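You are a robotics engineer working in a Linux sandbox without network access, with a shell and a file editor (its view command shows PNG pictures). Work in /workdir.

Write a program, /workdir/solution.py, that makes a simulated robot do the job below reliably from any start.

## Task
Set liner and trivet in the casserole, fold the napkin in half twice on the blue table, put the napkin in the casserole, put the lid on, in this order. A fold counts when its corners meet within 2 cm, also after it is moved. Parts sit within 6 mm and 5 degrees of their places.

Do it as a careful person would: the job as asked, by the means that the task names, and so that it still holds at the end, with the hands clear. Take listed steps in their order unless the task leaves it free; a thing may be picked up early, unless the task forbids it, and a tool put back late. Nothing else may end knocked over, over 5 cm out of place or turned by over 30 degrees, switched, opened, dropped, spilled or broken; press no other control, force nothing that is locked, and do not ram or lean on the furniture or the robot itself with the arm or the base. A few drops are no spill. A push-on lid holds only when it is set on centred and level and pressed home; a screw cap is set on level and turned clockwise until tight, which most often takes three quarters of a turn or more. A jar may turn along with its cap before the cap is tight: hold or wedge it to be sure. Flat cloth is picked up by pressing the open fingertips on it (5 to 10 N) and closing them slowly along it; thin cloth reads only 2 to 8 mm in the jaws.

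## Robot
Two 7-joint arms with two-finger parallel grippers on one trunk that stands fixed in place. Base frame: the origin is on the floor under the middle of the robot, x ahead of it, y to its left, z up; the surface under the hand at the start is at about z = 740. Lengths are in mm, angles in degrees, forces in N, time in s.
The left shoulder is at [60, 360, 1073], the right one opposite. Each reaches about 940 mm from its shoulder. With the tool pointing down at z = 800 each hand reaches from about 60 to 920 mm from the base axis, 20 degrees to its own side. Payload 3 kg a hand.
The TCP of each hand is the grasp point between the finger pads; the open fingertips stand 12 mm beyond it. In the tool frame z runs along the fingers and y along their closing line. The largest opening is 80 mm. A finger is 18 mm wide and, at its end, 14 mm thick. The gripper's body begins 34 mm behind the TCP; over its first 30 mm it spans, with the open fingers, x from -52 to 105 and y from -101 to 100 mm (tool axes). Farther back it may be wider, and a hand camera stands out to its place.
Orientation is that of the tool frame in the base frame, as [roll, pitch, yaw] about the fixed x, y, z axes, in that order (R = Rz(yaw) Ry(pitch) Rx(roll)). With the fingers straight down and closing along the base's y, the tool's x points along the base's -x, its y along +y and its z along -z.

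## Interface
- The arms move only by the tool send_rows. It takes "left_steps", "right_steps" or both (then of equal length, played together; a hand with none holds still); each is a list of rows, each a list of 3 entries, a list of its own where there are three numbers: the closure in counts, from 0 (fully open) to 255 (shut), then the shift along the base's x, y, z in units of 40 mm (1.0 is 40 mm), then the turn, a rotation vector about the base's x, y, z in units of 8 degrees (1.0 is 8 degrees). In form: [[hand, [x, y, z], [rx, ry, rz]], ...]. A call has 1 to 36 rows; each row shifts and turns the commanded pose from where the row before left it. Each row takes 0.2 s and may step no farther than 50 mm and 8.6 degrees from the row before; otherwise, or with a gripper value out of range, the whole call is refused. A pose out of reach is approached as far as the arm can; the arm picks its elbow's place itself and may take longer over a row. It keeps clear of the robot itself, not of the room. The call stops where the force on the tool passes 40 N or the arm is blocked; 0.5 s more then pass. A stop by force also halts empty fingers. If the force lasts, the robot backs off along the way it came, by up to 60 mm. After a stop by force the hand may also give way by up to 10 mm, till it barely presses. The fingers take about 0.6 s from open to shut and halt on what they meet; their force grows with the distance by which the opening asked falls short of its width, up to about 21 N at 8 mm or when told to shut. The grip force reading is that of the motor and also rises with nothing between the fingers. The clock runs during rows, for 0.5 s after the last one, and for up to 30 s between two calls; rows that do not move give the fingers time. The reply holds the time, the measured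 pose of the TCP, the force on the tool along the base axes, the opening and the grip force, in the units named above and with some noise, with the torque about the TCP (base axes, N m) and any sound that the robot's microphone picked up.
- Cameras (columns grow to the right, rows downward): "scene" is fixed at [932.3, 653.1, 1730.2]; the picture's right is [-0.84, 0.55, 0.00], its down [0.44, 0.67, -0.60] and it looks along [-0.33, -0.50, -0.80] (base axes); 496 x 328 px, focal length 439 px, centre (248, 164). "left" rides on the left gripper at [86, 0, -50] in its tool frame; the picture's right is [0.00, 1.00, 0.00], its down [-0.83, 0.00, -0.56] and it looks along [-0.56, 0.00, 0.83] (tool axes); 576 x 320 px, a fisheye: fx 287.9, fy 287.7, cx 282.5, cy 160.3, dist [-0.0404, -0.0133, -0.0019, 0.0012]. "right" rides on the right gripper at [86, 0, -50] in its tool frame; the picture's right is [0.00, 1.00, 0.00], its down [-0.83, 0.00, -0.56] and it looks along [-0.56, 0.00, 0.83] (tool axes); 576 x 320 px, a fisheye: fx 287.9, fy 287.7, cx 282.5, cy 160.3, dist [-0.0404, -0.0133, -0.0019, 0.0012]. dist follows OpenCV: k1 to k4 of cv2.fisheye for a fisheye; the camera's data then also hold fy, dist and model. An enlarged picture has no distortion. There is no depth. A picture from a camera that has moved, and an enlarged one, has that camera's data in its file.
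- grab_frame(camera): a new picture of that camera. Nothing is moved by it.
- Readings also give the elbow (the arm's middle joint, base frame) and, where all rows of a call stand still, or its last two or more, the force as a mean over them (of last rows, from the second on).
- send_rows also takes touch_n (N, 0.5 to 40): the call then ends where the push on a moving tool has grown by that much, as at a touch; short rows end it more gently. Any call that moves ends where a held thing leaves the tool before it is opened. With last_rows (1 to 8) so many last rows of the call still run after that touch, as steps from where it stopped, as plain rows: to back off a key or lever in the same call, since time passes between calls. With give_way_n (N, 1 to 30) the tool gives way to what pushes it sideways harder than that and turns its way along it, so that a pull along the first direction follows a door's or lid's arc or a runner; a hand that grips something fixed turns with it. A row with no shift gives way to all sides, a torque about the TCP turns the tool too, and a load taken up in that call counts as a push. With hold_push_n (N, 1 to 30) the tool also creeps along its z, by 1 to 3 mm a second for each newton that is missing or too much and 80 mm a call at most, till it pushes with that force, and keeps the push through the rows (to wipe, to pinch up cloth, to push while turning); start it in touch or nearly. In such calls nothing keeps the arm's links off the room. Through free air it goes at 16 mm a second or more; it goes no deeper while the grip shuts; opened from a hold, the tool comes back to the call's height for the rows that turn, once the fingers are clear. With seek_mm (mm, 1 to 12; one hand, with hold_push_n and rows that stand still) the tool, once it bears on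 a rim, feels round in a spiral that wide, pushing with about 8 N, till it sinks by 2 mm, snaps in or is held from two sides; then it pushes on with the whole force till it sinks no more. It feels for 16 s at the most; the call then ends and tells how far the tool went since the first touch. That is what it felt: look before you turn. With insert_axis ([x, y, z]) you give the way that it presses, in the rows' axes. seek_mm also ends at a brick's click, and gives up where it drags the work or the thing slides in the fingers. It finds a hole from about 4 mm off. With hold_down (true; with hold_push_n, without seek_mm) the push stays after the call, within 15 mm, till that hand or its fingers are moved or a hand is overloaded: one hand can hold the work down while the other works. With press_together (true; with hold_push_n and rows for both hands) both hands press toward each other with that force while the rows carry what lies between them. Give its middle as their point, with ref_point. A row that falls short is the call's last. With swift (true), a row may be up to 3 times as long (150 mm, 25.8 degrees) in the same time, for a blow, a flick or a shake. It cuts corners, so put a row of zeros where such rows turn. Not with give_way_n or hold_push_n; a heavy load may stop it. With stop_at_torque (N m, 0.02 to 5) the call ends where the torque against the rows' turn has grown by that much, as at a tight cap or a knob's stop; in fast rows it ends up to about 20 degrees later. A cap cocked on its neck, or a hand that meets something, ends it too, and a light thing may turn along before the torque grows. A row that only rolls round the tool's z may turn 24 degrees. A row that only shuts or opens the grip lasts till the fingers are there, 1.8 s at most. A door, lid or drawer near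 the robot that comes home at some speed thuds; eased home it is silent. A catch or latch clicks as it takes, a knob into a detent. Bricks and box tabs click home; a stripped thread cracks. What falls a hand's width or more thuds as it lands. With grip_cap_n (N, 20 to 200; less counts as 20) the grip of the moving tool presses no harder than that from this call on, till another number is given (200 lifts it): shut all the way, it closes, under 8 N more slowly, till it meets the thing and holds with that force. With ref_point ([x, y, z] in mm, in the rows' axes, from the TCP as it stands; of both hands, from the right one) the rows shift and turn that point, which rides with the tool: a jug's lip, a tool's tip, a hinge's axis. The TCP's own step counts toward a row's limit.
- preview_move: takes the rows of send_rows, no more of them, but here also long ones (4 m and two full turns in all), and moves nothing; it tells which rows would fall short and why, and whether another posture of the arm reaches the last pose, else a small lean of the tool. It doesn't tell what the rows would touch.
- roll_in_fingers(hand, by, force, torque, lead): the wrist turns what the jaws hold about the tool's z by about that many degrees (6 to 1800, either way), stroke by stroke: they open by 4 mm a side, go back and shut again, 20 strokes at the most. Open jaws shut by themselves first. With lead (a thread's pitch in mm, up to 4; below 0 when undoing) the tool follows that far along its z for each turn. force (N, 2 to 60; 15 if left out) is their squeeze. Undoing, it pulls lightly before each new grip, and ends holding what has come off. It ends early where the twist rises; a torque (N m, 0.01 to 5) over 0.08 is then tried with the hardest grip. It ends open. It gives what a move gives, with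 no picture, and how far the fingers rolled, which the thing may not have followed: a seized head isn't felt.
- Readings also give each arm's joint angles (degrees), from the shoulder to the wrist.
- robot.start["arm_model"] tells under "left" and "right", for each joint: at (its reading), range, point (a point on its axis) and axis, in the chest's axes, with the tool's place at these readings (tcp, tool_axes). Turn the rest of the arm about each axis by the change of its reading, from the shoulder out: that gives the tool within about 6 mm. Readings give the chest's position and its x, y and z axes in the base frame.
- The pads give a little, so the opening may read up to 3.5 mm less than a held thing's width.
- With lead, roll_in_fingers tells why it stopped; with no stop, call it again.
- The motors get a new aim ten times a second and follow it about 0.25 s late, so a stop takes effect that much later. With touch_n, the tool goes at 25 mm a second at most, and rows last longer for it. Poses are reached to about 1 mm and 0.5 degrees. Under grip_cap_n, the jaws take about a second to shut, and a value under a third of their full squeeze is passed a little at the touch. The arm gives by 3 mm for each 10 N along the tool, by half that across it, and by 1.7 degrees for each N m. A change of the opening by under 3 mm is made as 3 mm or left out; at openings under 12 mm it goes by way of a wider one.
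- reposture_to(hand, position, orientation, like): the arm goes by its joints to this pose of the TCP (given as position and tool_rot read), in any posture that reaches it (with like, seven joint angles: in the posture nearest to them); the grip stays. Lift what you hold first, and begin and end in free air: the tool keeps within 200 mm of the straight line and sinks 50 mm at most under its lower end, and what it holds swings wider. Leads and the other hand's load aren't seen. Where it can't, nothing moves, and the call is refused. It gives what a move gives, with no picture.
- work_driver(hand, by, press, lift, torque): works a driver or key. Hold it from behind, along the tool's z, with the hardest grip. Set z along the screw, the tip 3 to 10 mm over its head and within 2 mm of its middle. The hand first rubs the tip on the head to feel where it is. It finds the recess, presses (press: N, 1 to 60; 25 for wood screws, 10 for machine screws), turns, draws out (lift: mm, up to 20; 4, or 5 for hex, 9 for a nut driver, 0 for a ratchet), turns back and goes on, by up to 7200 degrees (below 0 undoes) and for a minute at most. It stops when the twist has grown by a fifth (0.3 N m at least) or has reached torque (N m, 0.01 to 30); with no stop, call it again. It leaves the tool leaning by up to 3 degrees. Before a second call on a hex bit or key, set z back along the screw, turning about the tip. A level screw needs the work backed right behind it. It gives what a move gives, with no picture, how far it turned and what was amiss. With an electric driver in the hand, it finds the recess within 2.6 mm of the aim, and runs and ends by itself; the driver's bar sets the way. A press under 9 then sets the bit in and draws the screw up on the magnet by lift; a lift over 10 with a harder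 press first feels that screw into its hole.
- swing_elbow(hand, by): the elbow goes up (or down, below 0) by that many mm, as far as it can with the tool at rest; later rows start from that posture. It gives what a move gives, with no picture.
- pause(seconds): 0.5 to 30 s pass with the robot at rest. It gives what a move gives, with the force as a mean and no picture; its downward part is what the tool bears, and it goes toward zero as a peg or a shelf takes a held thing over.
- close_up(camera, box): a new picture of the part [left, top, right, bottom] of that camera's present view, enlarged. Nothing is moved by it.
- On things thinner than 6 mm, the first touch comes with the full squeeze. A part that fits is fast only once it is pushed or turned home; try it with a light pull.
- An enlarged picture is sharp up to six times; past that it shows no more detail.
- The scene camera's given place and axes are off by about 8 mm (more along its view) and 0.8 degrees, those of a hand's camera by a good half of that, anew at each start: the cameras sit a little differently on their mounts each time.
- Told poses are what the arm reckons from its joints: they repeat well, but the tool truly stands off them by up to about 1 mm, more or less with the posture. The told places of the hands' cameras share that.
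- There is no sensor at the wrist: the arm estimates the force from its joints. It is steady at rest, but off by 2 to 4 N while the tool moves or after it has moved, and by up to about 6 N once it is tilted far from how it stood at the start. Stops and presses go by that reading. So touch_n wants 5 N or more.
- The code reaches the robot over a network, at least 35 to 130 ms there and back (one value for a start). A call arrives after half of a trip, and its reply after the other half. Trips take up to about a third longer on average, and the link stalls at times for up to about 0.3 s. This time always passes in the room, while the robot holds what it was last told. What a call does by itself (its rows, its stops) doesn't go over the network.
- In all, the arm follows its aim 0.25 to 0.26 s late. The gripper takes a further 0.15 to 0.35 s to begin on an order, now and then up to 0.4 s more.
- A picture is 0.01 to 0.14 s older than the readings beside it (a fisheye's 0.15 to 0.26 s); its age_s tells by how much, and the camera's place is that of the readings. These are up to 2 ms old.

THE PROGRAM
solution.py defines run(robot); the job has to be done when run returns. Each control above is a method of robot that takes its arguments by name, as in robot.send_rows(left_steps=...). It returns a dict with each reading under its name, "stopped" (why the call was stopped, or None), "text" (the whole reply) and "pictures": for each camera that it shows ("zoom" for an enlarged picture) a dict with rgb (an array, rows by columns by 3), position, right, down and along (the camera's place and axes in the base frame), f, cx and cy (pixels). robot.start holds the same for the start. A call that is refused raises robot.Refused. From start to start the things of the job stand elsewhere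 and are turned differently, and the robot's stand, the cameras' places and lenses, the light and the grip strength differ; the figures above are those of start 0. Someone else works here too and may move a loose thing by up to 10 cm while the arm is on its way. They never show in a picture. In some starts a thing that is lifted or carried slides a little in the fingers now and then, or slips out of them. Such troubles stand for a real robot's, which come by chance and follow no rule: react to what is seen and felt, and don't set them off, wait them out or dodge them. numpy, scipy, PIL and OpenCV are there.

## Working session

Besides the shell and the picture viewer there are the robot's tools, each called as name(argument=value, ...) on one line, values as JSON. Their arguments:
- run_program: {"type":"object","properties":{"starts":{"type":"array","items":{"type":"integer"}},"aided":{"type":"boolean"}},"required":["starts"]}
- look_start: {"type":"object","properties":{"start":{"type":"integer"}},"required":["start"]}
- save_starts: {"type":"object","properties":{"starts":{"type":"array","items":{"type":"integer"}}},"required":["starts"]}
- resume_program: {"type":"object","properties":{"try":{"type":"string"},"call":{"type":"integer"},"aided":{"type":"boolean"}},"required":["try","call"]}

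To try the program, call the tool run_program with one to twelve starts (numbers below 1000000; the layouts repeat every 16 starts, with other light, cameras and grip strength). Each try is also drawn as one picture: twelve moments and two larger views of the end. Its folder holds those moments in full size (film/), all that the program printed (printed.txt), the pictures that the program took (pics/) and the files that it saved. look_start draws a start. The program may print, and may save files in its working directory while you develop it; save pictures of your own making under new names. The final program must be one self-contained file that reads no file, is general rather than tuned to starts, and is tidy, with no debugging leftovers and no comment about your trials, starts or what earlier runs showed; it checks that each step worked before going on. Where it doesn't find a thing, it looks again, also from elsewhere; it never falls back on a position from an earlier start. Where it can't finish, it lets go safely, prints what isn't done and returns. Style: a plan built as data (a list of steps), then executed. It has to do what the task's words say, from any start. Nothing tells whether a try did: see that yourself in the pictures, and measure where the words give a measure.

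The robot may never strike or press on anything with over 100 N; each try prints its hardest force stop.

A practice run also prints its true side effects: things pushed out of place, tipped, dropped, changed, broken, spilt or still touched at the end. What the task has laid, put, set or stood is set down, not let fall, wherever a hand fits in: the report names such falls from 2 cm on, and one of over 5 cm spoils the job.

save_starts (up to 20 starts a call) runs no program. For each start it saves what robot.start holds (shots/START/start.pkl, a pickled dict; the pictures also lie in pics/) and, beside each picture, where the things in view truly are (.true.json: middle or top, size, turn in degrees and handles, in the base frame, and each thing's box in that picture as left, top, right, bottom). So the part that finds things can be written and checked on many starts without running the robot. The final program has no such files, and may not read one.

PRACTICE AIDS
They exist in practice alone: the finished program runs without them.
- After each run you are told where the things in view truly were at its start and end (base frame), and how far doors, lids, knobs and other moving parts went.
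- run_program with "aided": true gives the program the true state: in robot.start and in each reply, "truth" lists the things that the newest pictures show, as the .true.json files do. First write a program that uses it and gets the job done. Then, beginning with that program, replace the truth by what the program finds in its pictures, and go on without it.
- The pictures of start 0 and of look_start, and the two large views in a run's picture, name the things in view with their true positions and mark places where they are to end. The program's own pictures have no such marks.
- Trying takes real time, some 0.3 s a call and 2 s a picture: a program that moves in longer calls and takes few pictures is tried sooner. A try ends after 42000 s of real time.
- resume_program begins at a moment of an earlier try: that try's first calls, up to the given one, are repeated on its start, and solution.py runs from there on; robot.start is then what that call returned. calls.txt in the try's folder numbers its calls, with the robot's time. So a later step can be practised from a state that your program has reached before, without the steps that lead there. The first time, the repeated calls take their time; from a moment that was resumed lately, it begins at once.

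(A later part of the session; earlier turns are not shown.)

run_program(starts=[1,4,7,3,8,9,2,6,10,0,11,15], aided=true)

```text
start 1: the program ran to its end; ended at 541 s after 280 calls; force stops 0; side effects: none; picture: runs/034_start1/film.png
truly, at the start (base frame, mm): casserole middle [540.0, -216.0, 768.0], turned -106.0 degrees; steel liner middle [477.0, -517.0, 767.0], turned -87.0 degrees; steel trivet middle [647.0, 396.0, 750.0], turned 77.0 degrees; napkin middle [520.0, 88.0, 741.0], its own corners [[384.0, 208.0, 741.0], [405.0, -50.0, 743.0], [656.0, -33.0, 743.0], [642.0, 225.0, 742.0]], 100% lying open; blue table top [700.0, -50.0, 740.0], turned -90.0 degrees; casserole top [540.0, -216.0, 756.0], turned -106.0 degrees; casserole lid middle [857.0, 0.0, 763.0], turned 103.0 degrees
truly, at the end (base frame, mm): casserole middle [539.0, -216.0, 768.0], turned -106.0 degrees; steel liner middle [539.0, -215.0, 775.0], turned -84.0 degrees; steel trivet middle [539.0, -213.0, 762.0], turned 77.0 degrees; blue table top [700.0, -50.0, 740.0], turned -90.0 degrees; casserole lid middle [539.0, -216.0, 817.0], turned 103.0 degrees
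fold the napkin in half again: the pinch did not gather all layers evenly
Done.

start 4: the program ran to its end; ended at 496 s after 278 calls; force stops 0; side effects: none; picture: runs/034_start4/film.png
truly, at the start (base frame, mm): casserole middle [492.0, -195.0, 768.0], turned -94.0 degrees; steel liner middle [550.0, -504.0, 767.0], turned 64.0 degrees; steel trivet middle [501.0, 406.0, 750.0], turned -61.0 degrees; napkin middle [520.0, 88.0, 741.0], its own corners [[384.0, 208.0, 741.0], [405.0, -50.0, 743.0], [656.0, -33.0, 743.0], [642.0, 225.0, 742.0]], 100% lying open; blue table top [700.0, -50.0, 740.0], turned -90.0 degrees; casserole top [492.0, -195.0, 756.0], turned -94.0 degrees; casserole lid middle [867.0, 42.0, 763.0], turned 65.0 degrees
truly, at the end (base frame, mm): casserole middle [492.0, -194.0, 768.0], turned -94.0 degrees; steel liner middle [493.0, -193.0, 775.0], turned 66.0 degrees; steel trivet middle [493.0, -194.0, 762.0], turned -63.0 degrees; napkin middle [514.0, 116.0, 742.0], its own corners [[647.0, 124.0, 741.0], [425.0, 1.0, 741.0], [448.0, -4.0, 742.0], [654.0, 146.0, 743.0]], 51% lying open; blue table top [700.0, -50.0, 740.0], turned -90.0 degrees; casserole top [492.0, -194.0, 756.0], turned -94.0 degrees; casserole lid middle [867.0, 42.0, 763.0], turned 65.0 degrees
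set the liner in the casserole: the liner has been moved
fold the napkin in half again: the pinch did not gather all layers evenly
fold the napkin in half again: the pinch did not gather all layers evenly
fold the napkin in half again: the pinch did not gather all layers evenly
fold the napkin in half again: the napkin has been moved
Not done: fold the napkin in half again; put the napkin in the casserole; put the lid on

start 7: the program ran to its end; ended at 482 s after 251 calls; force stops 0; side effects: none; picture: runs/034_start7/film.png
truly, at the start (base frame, mm): casserole middle [624.0, -67.0, 768.0], turned -89.0 degrees; steel liner middle [652.0, -337.0, 767.0], turned -5.0 degrees; steel trivet middle [688.0, 542.0, 750.0], turned 50.0 degrees; napkin middle [620.0, 238.0, 741.0], its own corners [[484.0, 358.0, 741.0], [505.0, 100.0, 743.0], [756.0, 117.0, 743.0], [742.0, 375.0, 742.0]], 100% lying open; blue table top [800.0, 100.0, 740.0], turned -90.0 degrees; casserole top [624.0, -67.0, 756.0], turned -89.0 degrees; casserole lid middle [902.0, 143.0, 763.0], turned 88.0 degrees
truly, at the end (base frame, mm): casserole middle [623.0, -67.0, 768.0], turned -90.0 degrees; blue table top [800.0, 100.0, 740.0], turned -90.0 degrees; casserole lid middle [622.0, -65.0, 817.0], turned 88.0 degrees
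Done.

start 3: the program ran to its end; ended at 603 s after 324 calls; force stops 0; side effects: none; picture: runs/034_start3/film.png
truly, at the start (base frame, mm): casserole middle [482.0, -195.0, 768.0], turned -89.0 degrees; steel liner middle [469.0, -516.0, 767.0], turned 132.0 degrees; steel trivet middle [603.0, 375.0, 750.0], turned 15.0 degrees; napkin middle [520.0, 88.0, 741.0], its own corners [[384.0, 208.0, 741.0], [405.0, -50.0, 743.0], [656.0, -33.0, 743.0], [642.0, 225.0, 742.0]], 100% lying open; blue table top [700.0, -50.0, 740.0], turned -90.0 degrees; casserole top [482.0, -195.0, 756.0], turned -89.0 degrees; casserole lid middle [850.0, -39.0, 763.0], turned 21.0 degrees
truly, at the end (base frame, mm): casserole middle [482.0, -195.0, 768.0], turned -89.0 degrees; steel liner middle [484.0, -194.0, 775.0], turned 129.0 degrees; steel trivet middle [484.0, -193.0, 762.0], turned 15.0 degrees; napkin middle [554.0, 148.0, 743.0], its own corners [[630.0, 102.0, 741.0], [625.0, 105.0, 741.0], [621.0, 100.0, 741.0], [627.0, 101.0, 747.0]], 26% lying open; blue table top [700.0, -50.0, 740.0], turned -90.0 degrees; casserole top [482.0, -195.0, 756.0], turned -89.0 degrees; casserole lid middle [850.0, -39.0, 763.0], turned 21.0 degrees
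fold the napkin in half again: the pinch did not gather all layers evenly
put the napkin in the casserole: the fingers did not get the whole crease
put the napkin in the casserole: the fingers did not get the whole crease
put the napkin in the casserole: the fingers did not get the whole crease
put the napkin in the casserole: the fingers did not get the whole crease
put the napkin in the casserole: the fingers did not get the whole crease
Not done: put the napkin in the casserole; put the lid on

start 8: the program ran to its end; ended at 484 s after 273 calls; force stops 0; side effects: none; picture: runs/034_start8/film.png
truly, at the start (base frame, mm): casserole middle [494.0, -245.0, 768.0], turned -91.0 degrees; steel liner middle [493.0, -565.0, 767.0], turned -121.0 degrees; steel trivet middle [643.0, 386.0, 750.0], turned 94.0 degrees; napkin middle [482.0, 34.0, 741.0], its own corners [[349.0, 157.0, 741.0], [363.0, -101.0, 742.0], [615.0, -90.0, 743.0], [607.0, 168.0, 742.0]], 100% lying open; blue table top [700.0, -100.0, 740.0], turned -90.0 degrees; casserole top [494.0, -245.0, 756.0], turned -91.0 degrees; casserole lid middle [822.0, 41.0, 763.0], turned 1.0 degrees
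truly, at the end (base frame, mm): casserole middle [494.0, -245.0, 768.0], turned -91.0 degrees; steel liner middle [494.0, -244.0, 775.0], turned -121.0 degrees; steel trivet middle [494.0, -243.0, 762.0], turned 96.0 degrees; napkin middle [490.0, -243.0, 759.0], its own corners [[533.0, -321.0, 759.0], [533.0, -318.0, 758.0], [521.0, -320.0, 757.0], [531.0, -322.0, 761.0]], 27% lying open; blue table top [700.0, -100.0, 740.0], turned -90.0 degrees; casserole lid middle [494.0, -244.0, 817.0], turned 1.0 degrees
Done.

start 9: the program ran to its end; ended at 513 s after 282 calls; force stops 0; side effects: none; picture: runs/034_start9/film.png
truly, at the start (base frame, mm): casserole middle [550.0, -176.0, 768.0], turned 177.0 degrees; steel liner middle [523.0, -487.0, 767.0], turned -179.0 degrees; steel trivet middle [671.0, 473.0, 750.0], turned 165.0 degrees; napkin middle [570.0, 138.0, 741.0], its own corners [[434.0, 258.0, 741.0], [455.0, 0.0, 743.0], [706.0, 17.0, 743.0], [692.0, 275.0, 742.0]], 100% lying open; blue table top [750.0, 0.0, 740.0], turned -90.0 degrees; casserole top [550.0, -176.0, 756.0], turned 177.0 degrees; casserole lid middle [912.0, -101.0, 763.0], turned 67.0 degrees
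truly, at the end (base frame, mm): casserole middle [550.0, -176.0, 768.0], turned 177.0 degrees; steel liner middle [550.0, -174.0, 775.0], turned -178.0 degrees; steel trivet middle [550.0, -173.0, 762.0], turned 159.0 degrees; blue table top [750.0, 0.0, 740.0], turned -90.0 degrees; casserole lid middle [551.0, -174.0, 817.0], turned 68.0 degrees
set the trivet in the liner: the trivet has been moved
Done.

start 2: the program ran to its end; ended at 477 s after 252 calls; force stops 0; side effects: none; picture: runs/034_start2/film.png
truly, at the start (base frame, mm): casserole middle [496.0, -159.0, 768.0], turned -91.0 degrees; steel liner middle [523.0, -466.0, 767.0], turned -34.0 degrees; steel trivet middle [578.0, 430.0, 750.0], turned -170.0 degrees; napkin middle [520.0, 138.0, 741.0], its own corners [[384.0, 258.0, 741.0], [405.0, 0.0, 743.0], [656.0, 17.0, 743.0], [642.0, 275.0, 742.0]], 100% lying open; blue table top [700.0, 0.0, 740.0], turned -90.0 degrees; casserole top [496.0, -159.0, 756.0], turned -91.0 degrees; casserole lid middle [844.0, 65.0, 763.0], turned 87.0 degrees
truly, at the end (base frame, mm): casserole middle [496.0, -158.0, 768.0], turned -91.0 degrees; steel liner middle [496.0, -156.0, 775.0], turned -39.0 degrees; steel trivet middle [497.0, -156.0, 762.0], turned -173.0 degrees; napkin middle [524.0, 167.0, 742.0], its own corners [[656.0, 201.0, 741.0], [459.0, 38.0, 741.0], [479.0, 38.0, 742.0], [658.0, 206.0, 742.0]], 51% lying open; blue table top [700.0, 0.0, 740.0], turned -90.0 degrees; casserole top [496.0, -158.0, 756.0], turned -91.0 degrees; casserole lid middle [844.0, 65.0, 763.0], turned 87.0 degrees
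fold the napkin in half again: the pinch did not gather all layers evenly
fold the napkin in half again: the napkin has been moved
fold the napkin in half again: the pinch did not gather all layers evenly
fold the napkin in half again: the pinch did not gather all layers evenly
Not done: fold the napkin in half again; put the napkin in the casserole; put the lid on

start 6: the program ran to its end; ended at 776 s after 428 calls; force stops 0; side effects: none; picture: runs/034_start6/film.png
truly, at the start (base frame, mm): casserole middle [582.0, -172.0, 768.0], turned -90.0 degrees; steel liner middle [608.0, -474.0, 767.0], turned -161.0 degrees; steel trivet middle [627.0, 426.0, 750.0], turned 124.0 degrees; napkin middle [520.0, 138.0, 741.0], its own corners [[384.0, 258.0, 741.0], [405.0, 0.0, 743.0], [656.0, 17.0, 743.0], [642.0, 275.0, 742.0]], 100% lying open; blue table top [700.0, 0.0, 740.0], turned -90.0 degrees; casserole top [582.0, -172.0, 756.0], turned -90.0 degrees; casserole lid middle [879.0, 20.0, 763.0], turned -102.0 degrees
truly, at the end (base frame, mm): casserole middle [582.0, -172.0, 768.0], turned -89.0 degrees; steel liner middle [580.0, -171.0, 775.0], turned -176.0 degrees; steel trivet middle [580.0, -168.0, 762.0], turned 129.0 degrees; napkin middle [575.0, -174.0, 759.0], its own corners [[624.0, -246.0, 762.0], [623.0, -246.0, 758.0], [607.0, -249.0, 757.0], [620.0, -248.0, 764.0]], 27% lying open; blue table top [700.0, 0.0, 740.0], turned -90.0 degrees; casserole lid middle [581.0, -169.0, 817.0], turned -102.0 degrees
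set the liner in the casserole: stopped in row 7 (right hand): the held thing left the tool; the commanded pose is now the measured one
set the liner in the casserole: stopped in row 6 (right hand): the held thing left the tool; the commanded pose is now the measured one
fold the napkin in half again: the pinch did not gather all layers evenly
fold the napkin in half again: the pinch did not gather all layers evenly
put the napkin in the casserole: a hand cannot get to its pose
put the napkin in the casserole: the fingers did not get the whole crease
Done.

start 10: the program ran to its end; ended at 539 s after 308 calls; force stops 0; side effects: none; picture: runs/034_start10/film.png
truly, at the start (base frame, mm): casserole middle [542.0, -234.0, 768.0], turned -91.0 degrees; steel liner middle [536.0, -524.0, 767.0], turned 17.0 degrees; steel trivet middle [589.0, 376.0, 750.0], turned 124.0 degrees; napkin middle [559.0, 81.0, 741.0], its own corners [[430.0, 209.0, 741.0], [436.0, -50.0, 742.0], [688.0, -47.0, 743.0], [688.0, 211.0, 742.0]], 100% lying open; blue table top [750.0, -50.0, 740.0], turned -90.0 degrees; casserole top [542.0, -234.0, 756.0], turned -91.0 degrees; casserole lid middle [897.0, -172.0, 763.0], turned 137.0 degrees
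truly, at the end (base frame, mm): casserole middle [544.0, -234.0, 768.0], turned -91.0 degrees; steel liner middle [544.0, -233.0, 775.0], turned 18.0 degrees; steel trivet middle [543.0, -230.0, 762.0], turned 127.0 degrees; blue table top [750.0, -50.0, 740.0], turned -90.0 degrees; casserole lid middle [544.0, -234.0, 817.0], turned 136.0 degrees
set the trivet in the liner: the trivet has been moved
Done.

start 0: the program ran to its end; ended at 679 s after 388 calls; force stops 0; side effects: none; picture: runs/034_start0/film.png
truly, at the start (base frame, mm): casserole middle [498.0, -149.0, 768.0], turned -96.0 degrees; steel liner middle [669.0, -461.0, 767.0], turned -122.0 degrees; steel trivet middle [554.0, 423.0, 750.0], turned 29.0 degrees; napkin middle [500.0, 133.0, 741.0], its own corners [[367.0, 257.0, 741.0], [380.0, -2.0, 742.0], [632.0, 8.0, 743.0], [626.0, 267.0, 742.0]], 100% lying open; blue table top [700.0, 0.0, 740.0], turned -90.0 degrees; casserole top [498.0, -149.0, 756.0], turned -96.0 degrees; casserole lid middle [856.0, 51.0, 763.0], turned -134.0 degrees
truly, at the end (base frame, mm): casserole middle [497.0, -149.0, 768.0], turned -96.0 degrees; steel liner middle [498.0, -148.0, 775.0], turned -126.0 degrees; steel trivet middle [497.0, -145.0, 762.0], turned 28.0 degrees; napkin middle [524.0, 194.0, 749.0], its own corners [[576.0, 132.0, 743.0], [586.0, 164.0, 741.0], [574.0, 138.0, 741.0], [582.0, 142.0, 745.0]], 17% lying open; blue table top [700.0, 0.0, 740.0], turned -90.0 degrees; casserole top [497.0, -149.0, 756.0], turned -96.0 degrees; casserole lid middle [856.0, 51.0, 763.0], turned -134.0 degrees
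set the trivet in the liner: stopped in row 9 (left hand): the held thing left the tool; the commanded pose is now the measured one
fold the napkin in half again: stopped in row 4 (left hand): the held thing left the tool; the commanded pose is now the measured one
fold the napkin in half again: the pinch did not gather all layers evenly
fold the napkin in half again: the pinch did not gather all layers evenly
put the napkin in the casserole: a hand cannot get to its pose
put the napkin in the casserole: a hand cannot get to its pose
put the napkin in the casserole: the napkin does not lie folded
put the napkin in the casserole: the napkin does not lie folded
put the napkin in the casserole: the napkin does not lie folded
Not done: put the napkin in the casserole; put the lid on

start 11: the program ran to its end; ended at 200 s after 142 calls; force stops 0; side effects: none; picture: runs/034_start11/film.png
truly, at the start (base frame, mm): casserole middle [508.0, -188.0, 768.0], turned -93.0 degrees; steel liner middle [588.0, -511.0, 767.0], turned -61.0 degrees; steel trivet middle [541.0, 359.0, 750.0], turned 6.0 degrees; napkin middle [487.0, 113.0, 741.0], its own corners [[347.0, 228.0, 741.0], [376.0, -29.0, 742.0], [627.0, -3.0, 743.0], [604.0, 254.0, 742.0]], 100% lying open; blue table top [700.0, -50.0, 740.0], turned -90.0 degrees; casserole top [508.0, -188.0, 756.0], turned -93.0 degrees; casserole lid middle [828.0, -72.0, 763.0], turned -113.0 degrees
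truly, at the end (base frame, mm): casserole middle [508.0, -186.0, 768.0], turned -93.0 degrees; steel liner middle [536.0, -420.0, 769.0], turned -78.0 degrees; steel trivet middle [541.0, 359.0, 750.0], turned 6.0 degrees; napkin middle [487.0, 113.0, 741.0], its own corners [[347.0, 228.0, 741.0], [376.0, -29.0, 742.0], [627.0, -3.0, 743.0], [604.0, 254.0, 742.0]], 100% lying open; blue table top [700.0, -50.0, 740.0], turned -90.0 degrees; casserole top [508.0, -186.0, 756.0], turned -93.0 degrees; casserole lid middle [828.0, -72.0, 763.0], turned -113.0 degrees
set the liner in the casserole: stopped in row 8 (right hand): the held thing left the tool; the commanded pose is now the measured one
set the liner in the casserole: the liner has been moved
set the liner in the casserole: the liner has been moved
set the liner in the casserole: the liner has been moved
set the liner in the casserole: the liner has been moved
set the liner in the casserole: the liner has been moved
Not done: set the liner in the casserole; set the trivet in the liner; fold the napkin in half; fold the napkin in half again; put the napkin in the casserole; put the lid on

start 15: the program ran to its end; ended at 520 s after 285 calls; force stops 0; side effects: none; picture: runs/034_start15/film.png
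truly, at the start (base frame, mm): casserole middle [499.0, -134.0, 768.0], turned 11.0 degrees; steel liner middle [487.0, -423.0, 767.0], turned 179.0 degrees; steel trivet middle [630.0, 499.0, 750.0], turned 116.0 degrees; napkin middle [520.0, 188.0, 741.0], its own corners [[384.0, 308.0, 741.0], [405.0, 50.0, 743.0], [656.0, 67.0, 743.0], [642.0, 325.0, 742.0]], 100% lying open; blue table top [700.0, 50.0, 740.0], turned -90.0 degrees; casserole top [499.0, -134.0, 756.0], turned 11.0 degrees; casserole lid middle [850.0, 70.0, 763.0], turned 177.0 degrees
truly, at the end (base frame, mm): casserole middle [499.0, -134.0, 768.0], turned 11.0 degrees; blue table top [700.0, 50.0, 740.0], turned -90.0 degrees; casserole lid middle [498.0, -131.0, 817.0], turned 177.0 degrees
fold the napkin in half: there is no room for the hands at the napkin
fold the napkin in half again: stopped in row 5 (right hand): the held thing left the tool; the commanded pose is now the measured one
Done.
```

```bash
cd /workdir/dev; python3 fs.py 034; grep -c 'other arm' ../runs/034_start*/log.txt | grep -v ':0'
```

```text
0: 
   V22/10 e-60,-57 l0,-1 !! 
   V44/10 e-63,-58 l0,-2 [99,112,15] w[8.6,2.9] d[32,16,32,16] !! 
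   V47/10 e-72,-61 l-31,-1 [105,102,9] w[9.6,9.1] d[12,20,21,25] !! 
   V40/15 e-71,-57 l-20,-6 [109,114,10] w[2.6,3.4] d[15,15,20,18] r[2.6,3.4] 130x122 S35[[29,-20],[7,-3],[6,-11]] | sc[2.9,4.3] !! !! !! !! !!
1: 
   V44/10 e-59,-58 l0,-1 [108,107,10] w[2,2.3] d[18,23,22,23] !! 
   V47/10 e-65,-60 l-6,0 [108,96,10] w[2.3,2.9] d[16,26,20,30] r[2.3,2.9] 125x129 S27[[14,2],[-4,22],[-2,1]] | sc[4,2.7] r[4,2.7] 123x128 S22[[6,1],[-5,19],[-4,4]]
2: 
   V40/15 e-60,-62 l1,0 [118,114,12] w[2,2] d[11,13,21,34] !! 
   V22/10 e-65,-47 l-3,-17 !! 
   V44/10 e-65,-45 l-3,-17 [102,120,10] w[2.4,8.8] d[24,17,24,16] !! 
   V47/10 e-66,-55 l-7,-17 [100,109,11] w[2.4,2.4] d[22,26,29,28] !!
3: 
   V47/10 e-58,-60 l1,4 [106,113,14] w[4.4,8.9] d[20,16,31,18] !! 
   V40/15 e-60,-61 l4,1 [104,109,10] w[2.6,3] d[22,19,22,20] r[2.6,2.6] 125x127 S9[[4,4],[1,9],[-2,5]] r[2.6,10] !! 128x128 S9[[4,4],[0,10],[-3,5]] r[2.6,10] !! 128x128 S10[[6,5],[1,11],[-2,5]] r[3,9.6] !! 128x128 S9[[5,4],[0,10],[-2,4]] r[3,9.6] !! 129x128 S9[[5,4],[1,9],[-1,4]] r[3,9.6] !!
4: 
   V44/10 e-60,-57 l0,-2 [114,116,14] w[2.4,2] d[11,9,21,19] !! 
   V47/10 e-67,-50 l-11,-10 [98,116,19] w[2.4,3.2] d[27,16,36,17] !! 
   V40/15 e-65,-53 l-5,-11 [109,121,18] w[2.4,2] d[11,10,16,17] !! 
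   V22/10 e-72,-52 l-18,-16 !!
6: 
   V40/15 e-60,-57 l0,-1 [116,117,14] w[2.3,2] d[8,9,20,18] !! 
   V22/10 e-67,-51 l-7,-10 [126,128,16] w[1.2,0] d[-3,5,2,5] !! 
   V44/10 e-67,-57 l-7,-9 [104,105,18] w[2.3,2.7] d[17,26,29,30] r[2.3,2.7] 122x128 S26[[1,1],[-12,23],[-3,7]] !! r[2.3,2.3] !! 128x127 S24[[1,0],[-11,21],[-2,4]] | sc[2.3,2.7] r[2.3,2.7] 124x125 S18[[0,1],[-7,15],[-3,3]]
7: 
   V44/10 e-59,-57 l0,-1 [110,111,10] w[2.5,2.9] d[19,20,19,20] r[2.5,2.9] 126x128 S12[[5,4],[-4,11],[-3,1]] | sc[2.3,3.6] r[2.3,3.4] 125x126 S10[[9,1],[3,9],[-1,1]]
8: 
   V47/10 e-60,-57 l1,0 [105,110,8] w[2.2,3.1] d[24,22,25,22] r[2.2,3.1] 126x127 S11[[8,1],[2,10],[-2,0]] | sc[3.7,3.1] r[3.6,3.1] 125x125 S12[[2,1],[-3,11],[-2,1]]
9: 
   V47/10 e-58,-58 l0,-2 [110,113,10] w[2.4,2.7] d[20,18,21,18] r[2.4,2.7] 126x127 S13[[2,6],[-3,11],[-1,1]] | sc[2.4,3.5] r[2.4,3.5] 127x125 S11[[6,1],[2,9],[0,0]]
10: 
   V40/15 e-56,-56 l0,0 [110,112,8] w[2.6,2.6] d[20,18,22,19] r[2.6,2.6] 124x128 S19[[3,5],[-7,17],[-4,5]] | sc[2.9,3.5] r[2.6,3.2] 121x128 S18[[4,3],[-6,17],[-8,10]]
11:
15: 
   V22/10 e-61,-62 l0,0 !! 
   V44/10 e-62,-61 l0,0 [110,114,9] w[2.5,3.4] d[18,16,19,16] r[2.5,3.4] 128x127 S11[[2,5],[0,10],[-2,0]] | sc[2.2,4.8] r[2.4,4.8] 126x127 S11[[3,4],[-2,11],[-1,1]]
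../runs/034_start10/log.txt:6
../runs/034_start15/log.txt:1
../runs/034_start3/log.txt:1
../runs/034_start6/log.txt:10
```

```bash
cd /workdir/dev; c() { sed 's/^ *//; s/\. / /g; s/the commanded pose is now the m[a-z]*//; s/the arm was blocked//; s/stopped in //' | tr -s ' ' | cut -c1-${1:-200}; }; sed -n '/== set the liner/,$p' ../runs/034_start11/log.txt | grep -v posture | head -14 | c 130; echo; sed -n '/== fold the napkin in half/,/!! trouble/p' ../runs/034_start15/log.txt | head -22 | grep -v 'posture.*105' | c 100; for s in 6 10 0; do echo "-- $s"; sed -n '/== put the napkin/,$p' ../runs/034_start$s/log.txt | grep -B2 -E 'STOP|SHORT|REFUSED' | c 150 | awk '!/row [123] /' | head -9; done
```

```text
72 #54 == set the liner in the casserole
76 #57 rim casserole [0.4 0.5] su 1.02
79 #60 rim liner [0.6 0.5] su 0.96
86 #65 rim liner close [2.2 1 ] su 0.41
91 #67 picked liner right 3.2 [ 480.4 -509.9 782.7] yaw 90
98 #70 STOP row 8 (right hand): the held thing left the tool; one [320.3, 479.8, 1080.2] [443.3, -359.7, 873.3]
101 #72 !! trouble
107 #76 rim casserole [0.1 0.2] su 0.97
110 #79 rim liner [-0.8 2 ] su 0.98
112 #82 rim liner [-0.3 0.9] su 0.95
119 #87 rim liner close [ 4.7 10.1] su 0.29
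121 #88 !! trouble
127 #92 rim casserole [0 0.2] su 0.97
130 #95 rim liner [-0.6 1.2] su 0.93

178 #120 == fold the napkin in half
181 #121 posture right [ 340 -400 1080.] [ -8 -51 -0 160 -0 71 -8.] [-133 -334 1335.] dt 2.9
184 #124 cloth [520 187.] line 93.9 256x253 box [-129 130 -131 128.] own [[130,128],[-129,124],[-129
186 #125 posture left [514 285 900.] [ 18 2 -8 145 1 33 -77.] [ 153 343 1385.] dt 2.0
193 #128 slid [-1 15.]
198 #132 cloth [520 187.] line 93.8 256x253 box [-130 129 -130 128.] own [[129,128],[-130,124],[-129
200 #133 posture left [514 285 900.] [ 14 2 -4 145 1 33 -78.] [ 153 344 1385.] dt 2.0
207 #136 slid [-1 15.]
212 #140 cloth [520 190.] line 93.8 257x253 box [-130 130 -130 128.] own [[130,128],[-130,125],[-129
214 #141 posture left [513 288 900.] [ 13 2 -4 145 1 33 -78.] [ 152 345 1386.] dt 1.9
221 #144 slid [-1 15.]
223 #145 !! trouble
280 #173 == fold the napkin in half again
280 #173 variant 22 10
282 #176 cloth [524 198.] line 134.8 125x256 box [ -66 62 -130 128.] own [[-61,-130],[-62,128],[-66,
288 #178 posture left [430 292 900.] [-37 -17 54 162 41 28 -66.] [ 62 278 1389.] dt 3.0
294 #180 posture right [613 108 900.] [ 36 43 4 81 6 58 -100.] [ 280 -195 1249.] dt 3.4
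300 #184 extent [129 134 22] w [21.6 21.8]
-- 6
540 #314 posture left [444 248 900.] [ 64 -13 -55 162 -34 15 -31.] [ 109 413 1391.] dt 2.4
545 #316 posture right [532 4 900.] [ 61 20 -23 125 27 27 -94.] [ 175 -220 1345.] dt 2.8
--
634 #362 posture right [551 8 900.] [ 60 22 -23 121 28 29 -98.] [ 183 -211 1336.] dt 3.0
645 #367 scoop [2.3 2.7]
658 #369 SHORT left row 26 (row 26: the arm would meet the other arm; short by 10.0 mm and 1.0 degrees)
-- 10
416 #244 posture right [565 -34 900.] [ 57 21 -24 124 29 28 -99.] [ 188 -224 1341.] dt 2.9
427 #249 scoop [2.9 3.5]
440 #251 SHORT left row 26 (row 26: the arm would meet the other arm; short by 10.0 mm and 1.0 degrees)
-- 0
556 #308 posture right [516 56 900.] [ 64 23 -22 121 25 28 -88.] [ 172 -201 1335.] dt 2.9
568 #313 scoop [2.9 4.3]
573 #314 SHORT left row 13 (row 13: joint 5, 6 at its end (1 is at the shoulder); short by 12.0 mm and 1.0 degrees)
588 #328 !! trouble
```

```bash
cd /workdir/dev; ls; wc -l src/*; cat build.sh; cat src/a_motion.py
```

```text
all_left.png
all_right.png
all_scene.png
base.py
build.sh
cam.py
colstat.py
counter
exp13.py
fs.py
last.sh
lg.sh
lib.py
m.png
m2.png
meas.py
mont.py
out.sh
src
src_031
st.py
sum.py
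t1.py
t2.py
t3.py
t4.py
t5.py
t6.py
tr.py
  274 src/a_motion.py
  255 src/b_vision.py
  122 src/c_eyes.py
  445 src/d_job.py
  253 src/x_exp.py
  131 src/x_run.py
  115 src/x_run25.py
   15 src/y_lid.py
   22 src/y_pinch.py
   14 src/y_re.py
   76 src/y_stress.py
  103 src/z_dev.py
 1825 total
#!/bin/bash
cd /workdir/dev/src
cat a_motion.py b_vision.py c_eyes.py d_job.py > /workdir/solution.py
if [ "$1" = dev ]; then cat z_dev.py $2 >> /workdir/solution.py; fi
python3 -m pyflakes /workdir/solution.py 2>/dev/null | head; python3 -c "import ast;ast.parse(open('/workdir/solution.py').read())"; wc -l /workdir/solution.py
"""Line a casserole with liner and trivet, fold a napkin twice, lay it in and put the lid on.

Lengths are in mm and angles in degrees, in the robot's base frame.
"""
from collections import namedtuple

import cv2
import numpy as np
from scipy import ndimage
from scipy.optimize import least_squares
from scipy.spatial.transform import Rotation

HANDS = ('left', 'right')
SIDE = {'left': 1, 'right': -1}
TABLE_Z = 740.0
CLEAR_Z = 900.0
FINGERTIP = 12.0
UP = np.array([0.0, 0.0, 1.0])
TOOL_DOWN = np.diag([-1.0, 1.0, -1.0])
PARKING = {'left': np.array([320.0, 480.0, 1080.0]), 'right': np.array([340.0, -400.0, 1080.0])}


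class Trouble(Exception):
    """A step did not go as it should."""


# ---------------------------------------------------------------- geometry

def turn(axis, angle):
    return Rotation.from_rotvec(np.asarray(axis, float) * angle, degrees=True).as_matrix()


def heading(angle):
    return np.array([np.cos(np.radians(angle)), np.sin(np.radians(angle)), 0.0])


def bearing(vector):
    return np.degrees(np.arctan2(vector[1], vector[0]))


def at(point, z):
    return np.array([point[0], point[1], z], float)


def unit(vector):
    return vector / np.linalg.norm(vector)


def swing(a, b):
    """The smallest turn that takes the direction a to the direction b."""
    axis = np.cross(a, b)
    sine = np.linalg.norm(axis)
    return turn(axis / (sine + 1e-12), np.degrees(np.arctan2(sine, a @ b)))


def apart(a, b):
    """Distance in the table's plane."""
    return np.linalg.norm(np.asarray(a)[..., :2] - np.asarray(b)[..., :2], axis=-1)


def tool(yaw, lean=0.0, tilt=0.0):
    """Fingers down; lean moves the wrist to the camera's side, tilt along the closing line."""
    return turn(UP, yaw) @ turn([1, 0, 0], -tilt) @ turn([0, 1, 0], -lean) @ TOOL_DOWN


def yaw_of(hand, rot):
    """The tool's yaw, within the range that this hand's wrist can turn through."""
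    middle = -SIDE[hand] * 65
    return middle + (bearing(rot[:, 1]) - 90 - middle + 180) % 360 - 180


def other(hand):
    return 'left' if hand == 'right' else 'right'


def nearer_hand(point):
    return 'left' if point[1] > 0 else 'right'


def shoulder(hand):
    return np.array([60.0, SIDE[hand] * 360.0, 1073.0])


def facing(point):
    """The line along which the two hands stand side by side at point with the arms well apart."""
    return 90 + np.mean([bearing(point - shoulder(hand)) for hand in HANDS])


def reach_left(hand, position, rot):
    """How much farther the arm could stretch with the tool in this pose."""
    axis = rot[:, 2]
    arm = position - 207 * axis - shoulder(hand)
    along = arm @ axis
    across = np.sqrt((arm ** 2).sum(-1) - along ** 2) - 88
    return 715 - np.hypot(along, across)


class Pair(namedtuple('Pair', 'x y z line gap lean tilt', defaults=[0, 0])):
    """Both hands back to back on one crease.

    line is the bearing from the right hand to the left one. Cloth is drawn toward
    line + 90, and tilt lets the wrists lead that way.
    """

    @property
    def ahead(self):
        return heading(self.line + 90)

    def shifted(self, ahead=0.0, up=0.0, **changes):
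        x, y, z = np.array(self[:3]) + self.ahead * ahead + UP * up
        return self._replace(x=x, y=y, z=z, **changes)

    def about(self, spot):
        return self._replace(x=self.x + spot[0], y=self.y + spot[1])

    def poses(self):
        half = heading(self.line) * self.gap / 2
        return {'left': (np.array(self[:3]) + half, tool(self.line - 180, self.lean, -self.tilt)),
                'right': (np.array(self[:3]) - half, tool(self.line, self.lean, self.tilt))}


# ---------------------------------------------------------------- motion

class Arms:
    """Moves the hands by poses and tells where a move did not end as asked."""

    def __init__(self, robot):
        self.robot = robot
        self.state = robot.start
        self.closure = dict.fromkeys(HANDS, 0)

    def pose(self, hand):
        rot = Rotation.from_euler('xyz', self.state[hand + '_tool_rot'], degrees=True)
        return np.array(self.state[hand + '_position'], float), rot.as_matrix()

    def width(self, hand):
        return self.state[hand + '_grip_width']

    def set_opening(self, hand, opening):
        self.closure[hand] = int(round(255 * (1 - opening / 80)))

    def send(self, rows, **options):
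        self.state = self.robot.send_rows(**{h + '_steps': r for h, r in rows.items()}, **options)
        return self.state['stopped']

    def still_row(self, hand):
        return [self.closure[hand], [0, 0, 0], [0, 0, 0]]

    def grip(self, hands, opening):
        for hand in hands:
            self.set_opening(hand, opening)
        self.send({hand: [self.still_row(hand)] * 5 for hand in hands})

    def miss(self, entry):
        """How far the hands are from the poses of entry, a degree counting as 1.5 mm."""
        misses = []
        for hand, (position, rot) in entry.items():
            now, now_rot = self.pose(hand)
            twist = np.degrees(Rotation.from_matrix(rot @ now_rot.T).magnitude())
            misses += [np.linalg.norm(position - now), 1.5 * twist]
        return max(misses)

    def rows_through(self, path):
        rows = {}
        for hand in path[0]:
            poses = [self.pose(hand)] + [entry[hand] for entry in path]
            rows[hand] = []
            for (p0, r0), (p1, r1) in zip(poses, poses[1:]):
                spin = Rotation.from_matrix(r1 @ r0.T).as_rotvec(degrees=True)
                count = int(max(np.linalg.norm(p1 - p0) / 49, np.linalg.norm(spin) / 8.5)) + 1
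                row = [self.closure[hand], ((p1 - p0) / 40 / count).tolist(), (spin / 8 / count).tolist()]
                rows[hand] += [row] * count
        length = max(map(len, rows.values()))
        return {hand: (r + [self.still_row(hand)] * length)[:min(length, 36)] for hand, r in rows.items()}

    def follow(self, path, **options):
        """Plays the entries {hand: pose} of path, one a row; returns why it stopped, if it did."""
        shortfalls = 0
        while path:
            part = path[:34]
            stopped = self.send(self.rows_through(part), **options)
            if stopped and 'other arm' not in stopped:
                return stopped
            misses = [self.miss(entry) for entry in part]
            if misses[-1] < 4.5:
                path = path[34:]
                continue
            shortfalls += 1
            if shortfalls > 6:
                return 'a hand cannot get to its pose'
            path = path[min(np.argmin(misses), len(part) - 1):]
        return None

    def line_to(self, goals, step):
        legs, count = {}, 1
        for hand, (position, rot) in goals.items():
            start, start_rot = self.pose(hand)
            yaw = yaw_of(hand, rot) - yaw_of(hand, start_rot)
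            rest = Rotation.from_matrix(turn(UP, -yaw) @ rot @ start_rot.T).as_rotvec(degrees=True)
            legs[hand] = start, start_rot, position - start, yaw, rest
            count = max(count, np.linalg.norm(position - start) / step,
                        (abs(yaw) + np.linalg.norm(rest)) / 8)
        return [{hand: (start + shift * s, turn(UP, yaw * s) @ turn(rest, s) @ start_rot)
                 for hand, (start, start_rot, shift, yaw, rest) in legs.items()}
                for s in np.linspace(0, 1, int(np.ceil(count)) + 1)[1:]]

    def move_all(self, goals, step=30.0, **options):
        stopped = self.follow(self.line_to(goals, step), **options)
        if stopped:
            raise Trouble(stopped)

    def move(self, hand, position, rot=None, step=30.0, **options):
        self.move_all({hand: (position, self.pose(hand)[1] if rot is None else rot)}, step, **options)

    def travel(self, hand, position, rot, opening):
        """Takes an empty hand up and through free air to a pose, into a posture with the elbow up."""
        self.raise_to(hand, CLEAR_Z)
        if abs(self.width(hand) - opening) > 3:
            self.grip([hand], opening)
        slew = -SIDE[hand] * bearing(position - shoulder(hand))
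        try:
            self.state = self.robot.reposture_to(
                hand=hand, position=position.tolist(),
                orientation=Rotation.from_matrix(rot).as_euler('xyz', degrees=True).tolist(),
                like=[slew, 15, 0, 100, 0, 65, slew + SIDE[hand] * yaw_of(hand, rot)])
        except self.robot.Refused:
            self.follow(self.line_to({hand: (position, rot)}, 45))

    def raise_to(self, hand, z, step=20.0):
        position = self.pose(hand)[0]
        if position[2] < z - 1:
            self.move(hand, at(position, z), step=step)

    def feel_down(self, hand, z, step=4.0):
        """Lowers the hand to z; tells whether it touched something on the way."""
        position, rot = self.pose(hand)
        return bool(self.follow(self.line_to({hand: (at(position, z), rot)}, step), touch_n=6))

    def drag(self, hand, shift, push):
        """Presses the fingertips on what is right under them and shifts them sideways."""
        count = round(np.linalg.norm(shift) / 5)
        row = [self.closure[hand], (shift / 40 / count).tolist(), [0, 0, 0]]
        self.send({hand: [self.still_row(hand)] * 6 + [row] * count}, hold_push_n=push)

    def move_pair(self, keys, step=8.0):
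        """Takes both hands through the given Pairs, the first of which is where they stand."""
        path = []
        for a, b in zip(keys, keys[1:]):
            change = np.subtract(b, a)
            arc = np.radians(abs(change[3])) * a.gap / 2
            count = max(1, (np.linalg.norm(change[:3]) + arc) / step, np.abs(change[[3, 5, 6]]).sum() / 4)
            path += [Pair(*(np.array(a) + change * s)).poses()
                     for s in np.linspace(0, 1, int(np.ceil(count)) + 1)[1:]]
        stopped = self.follow(path)
        if stopped:
            raise Trouble(stopped)

    def slide_jaws(self, openings, shift=(0, 0, 0), hands=HANDS, **options):
        """Takes the jaws through these openings, one a row, while the hands shift."""
        rows = {hand: [] for hand in hands}
        for opening in openings:
            for hand in hands:
                self.set_opening(hand, opening)
                rows[hand].append([self.closure[hand], (np.divide(shift, 40 * len(openings))).tolist(), [0, 0, 0]])
        self.send(rows, **options)

    def park(self, hand):
        if np.linalg.norm(self.pose(hand)[0] - PARKING[hand]) > 20:
            self.travel(hand, PARKING[hand], tool(0), 80)

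    def make_way(self, hand, spot):
        """Parks the other hand if it is near the spot that this one is going to."""
        if apart(self.pose(other(hand))[0], spot) < 450:
            self.park(other(hand))
```

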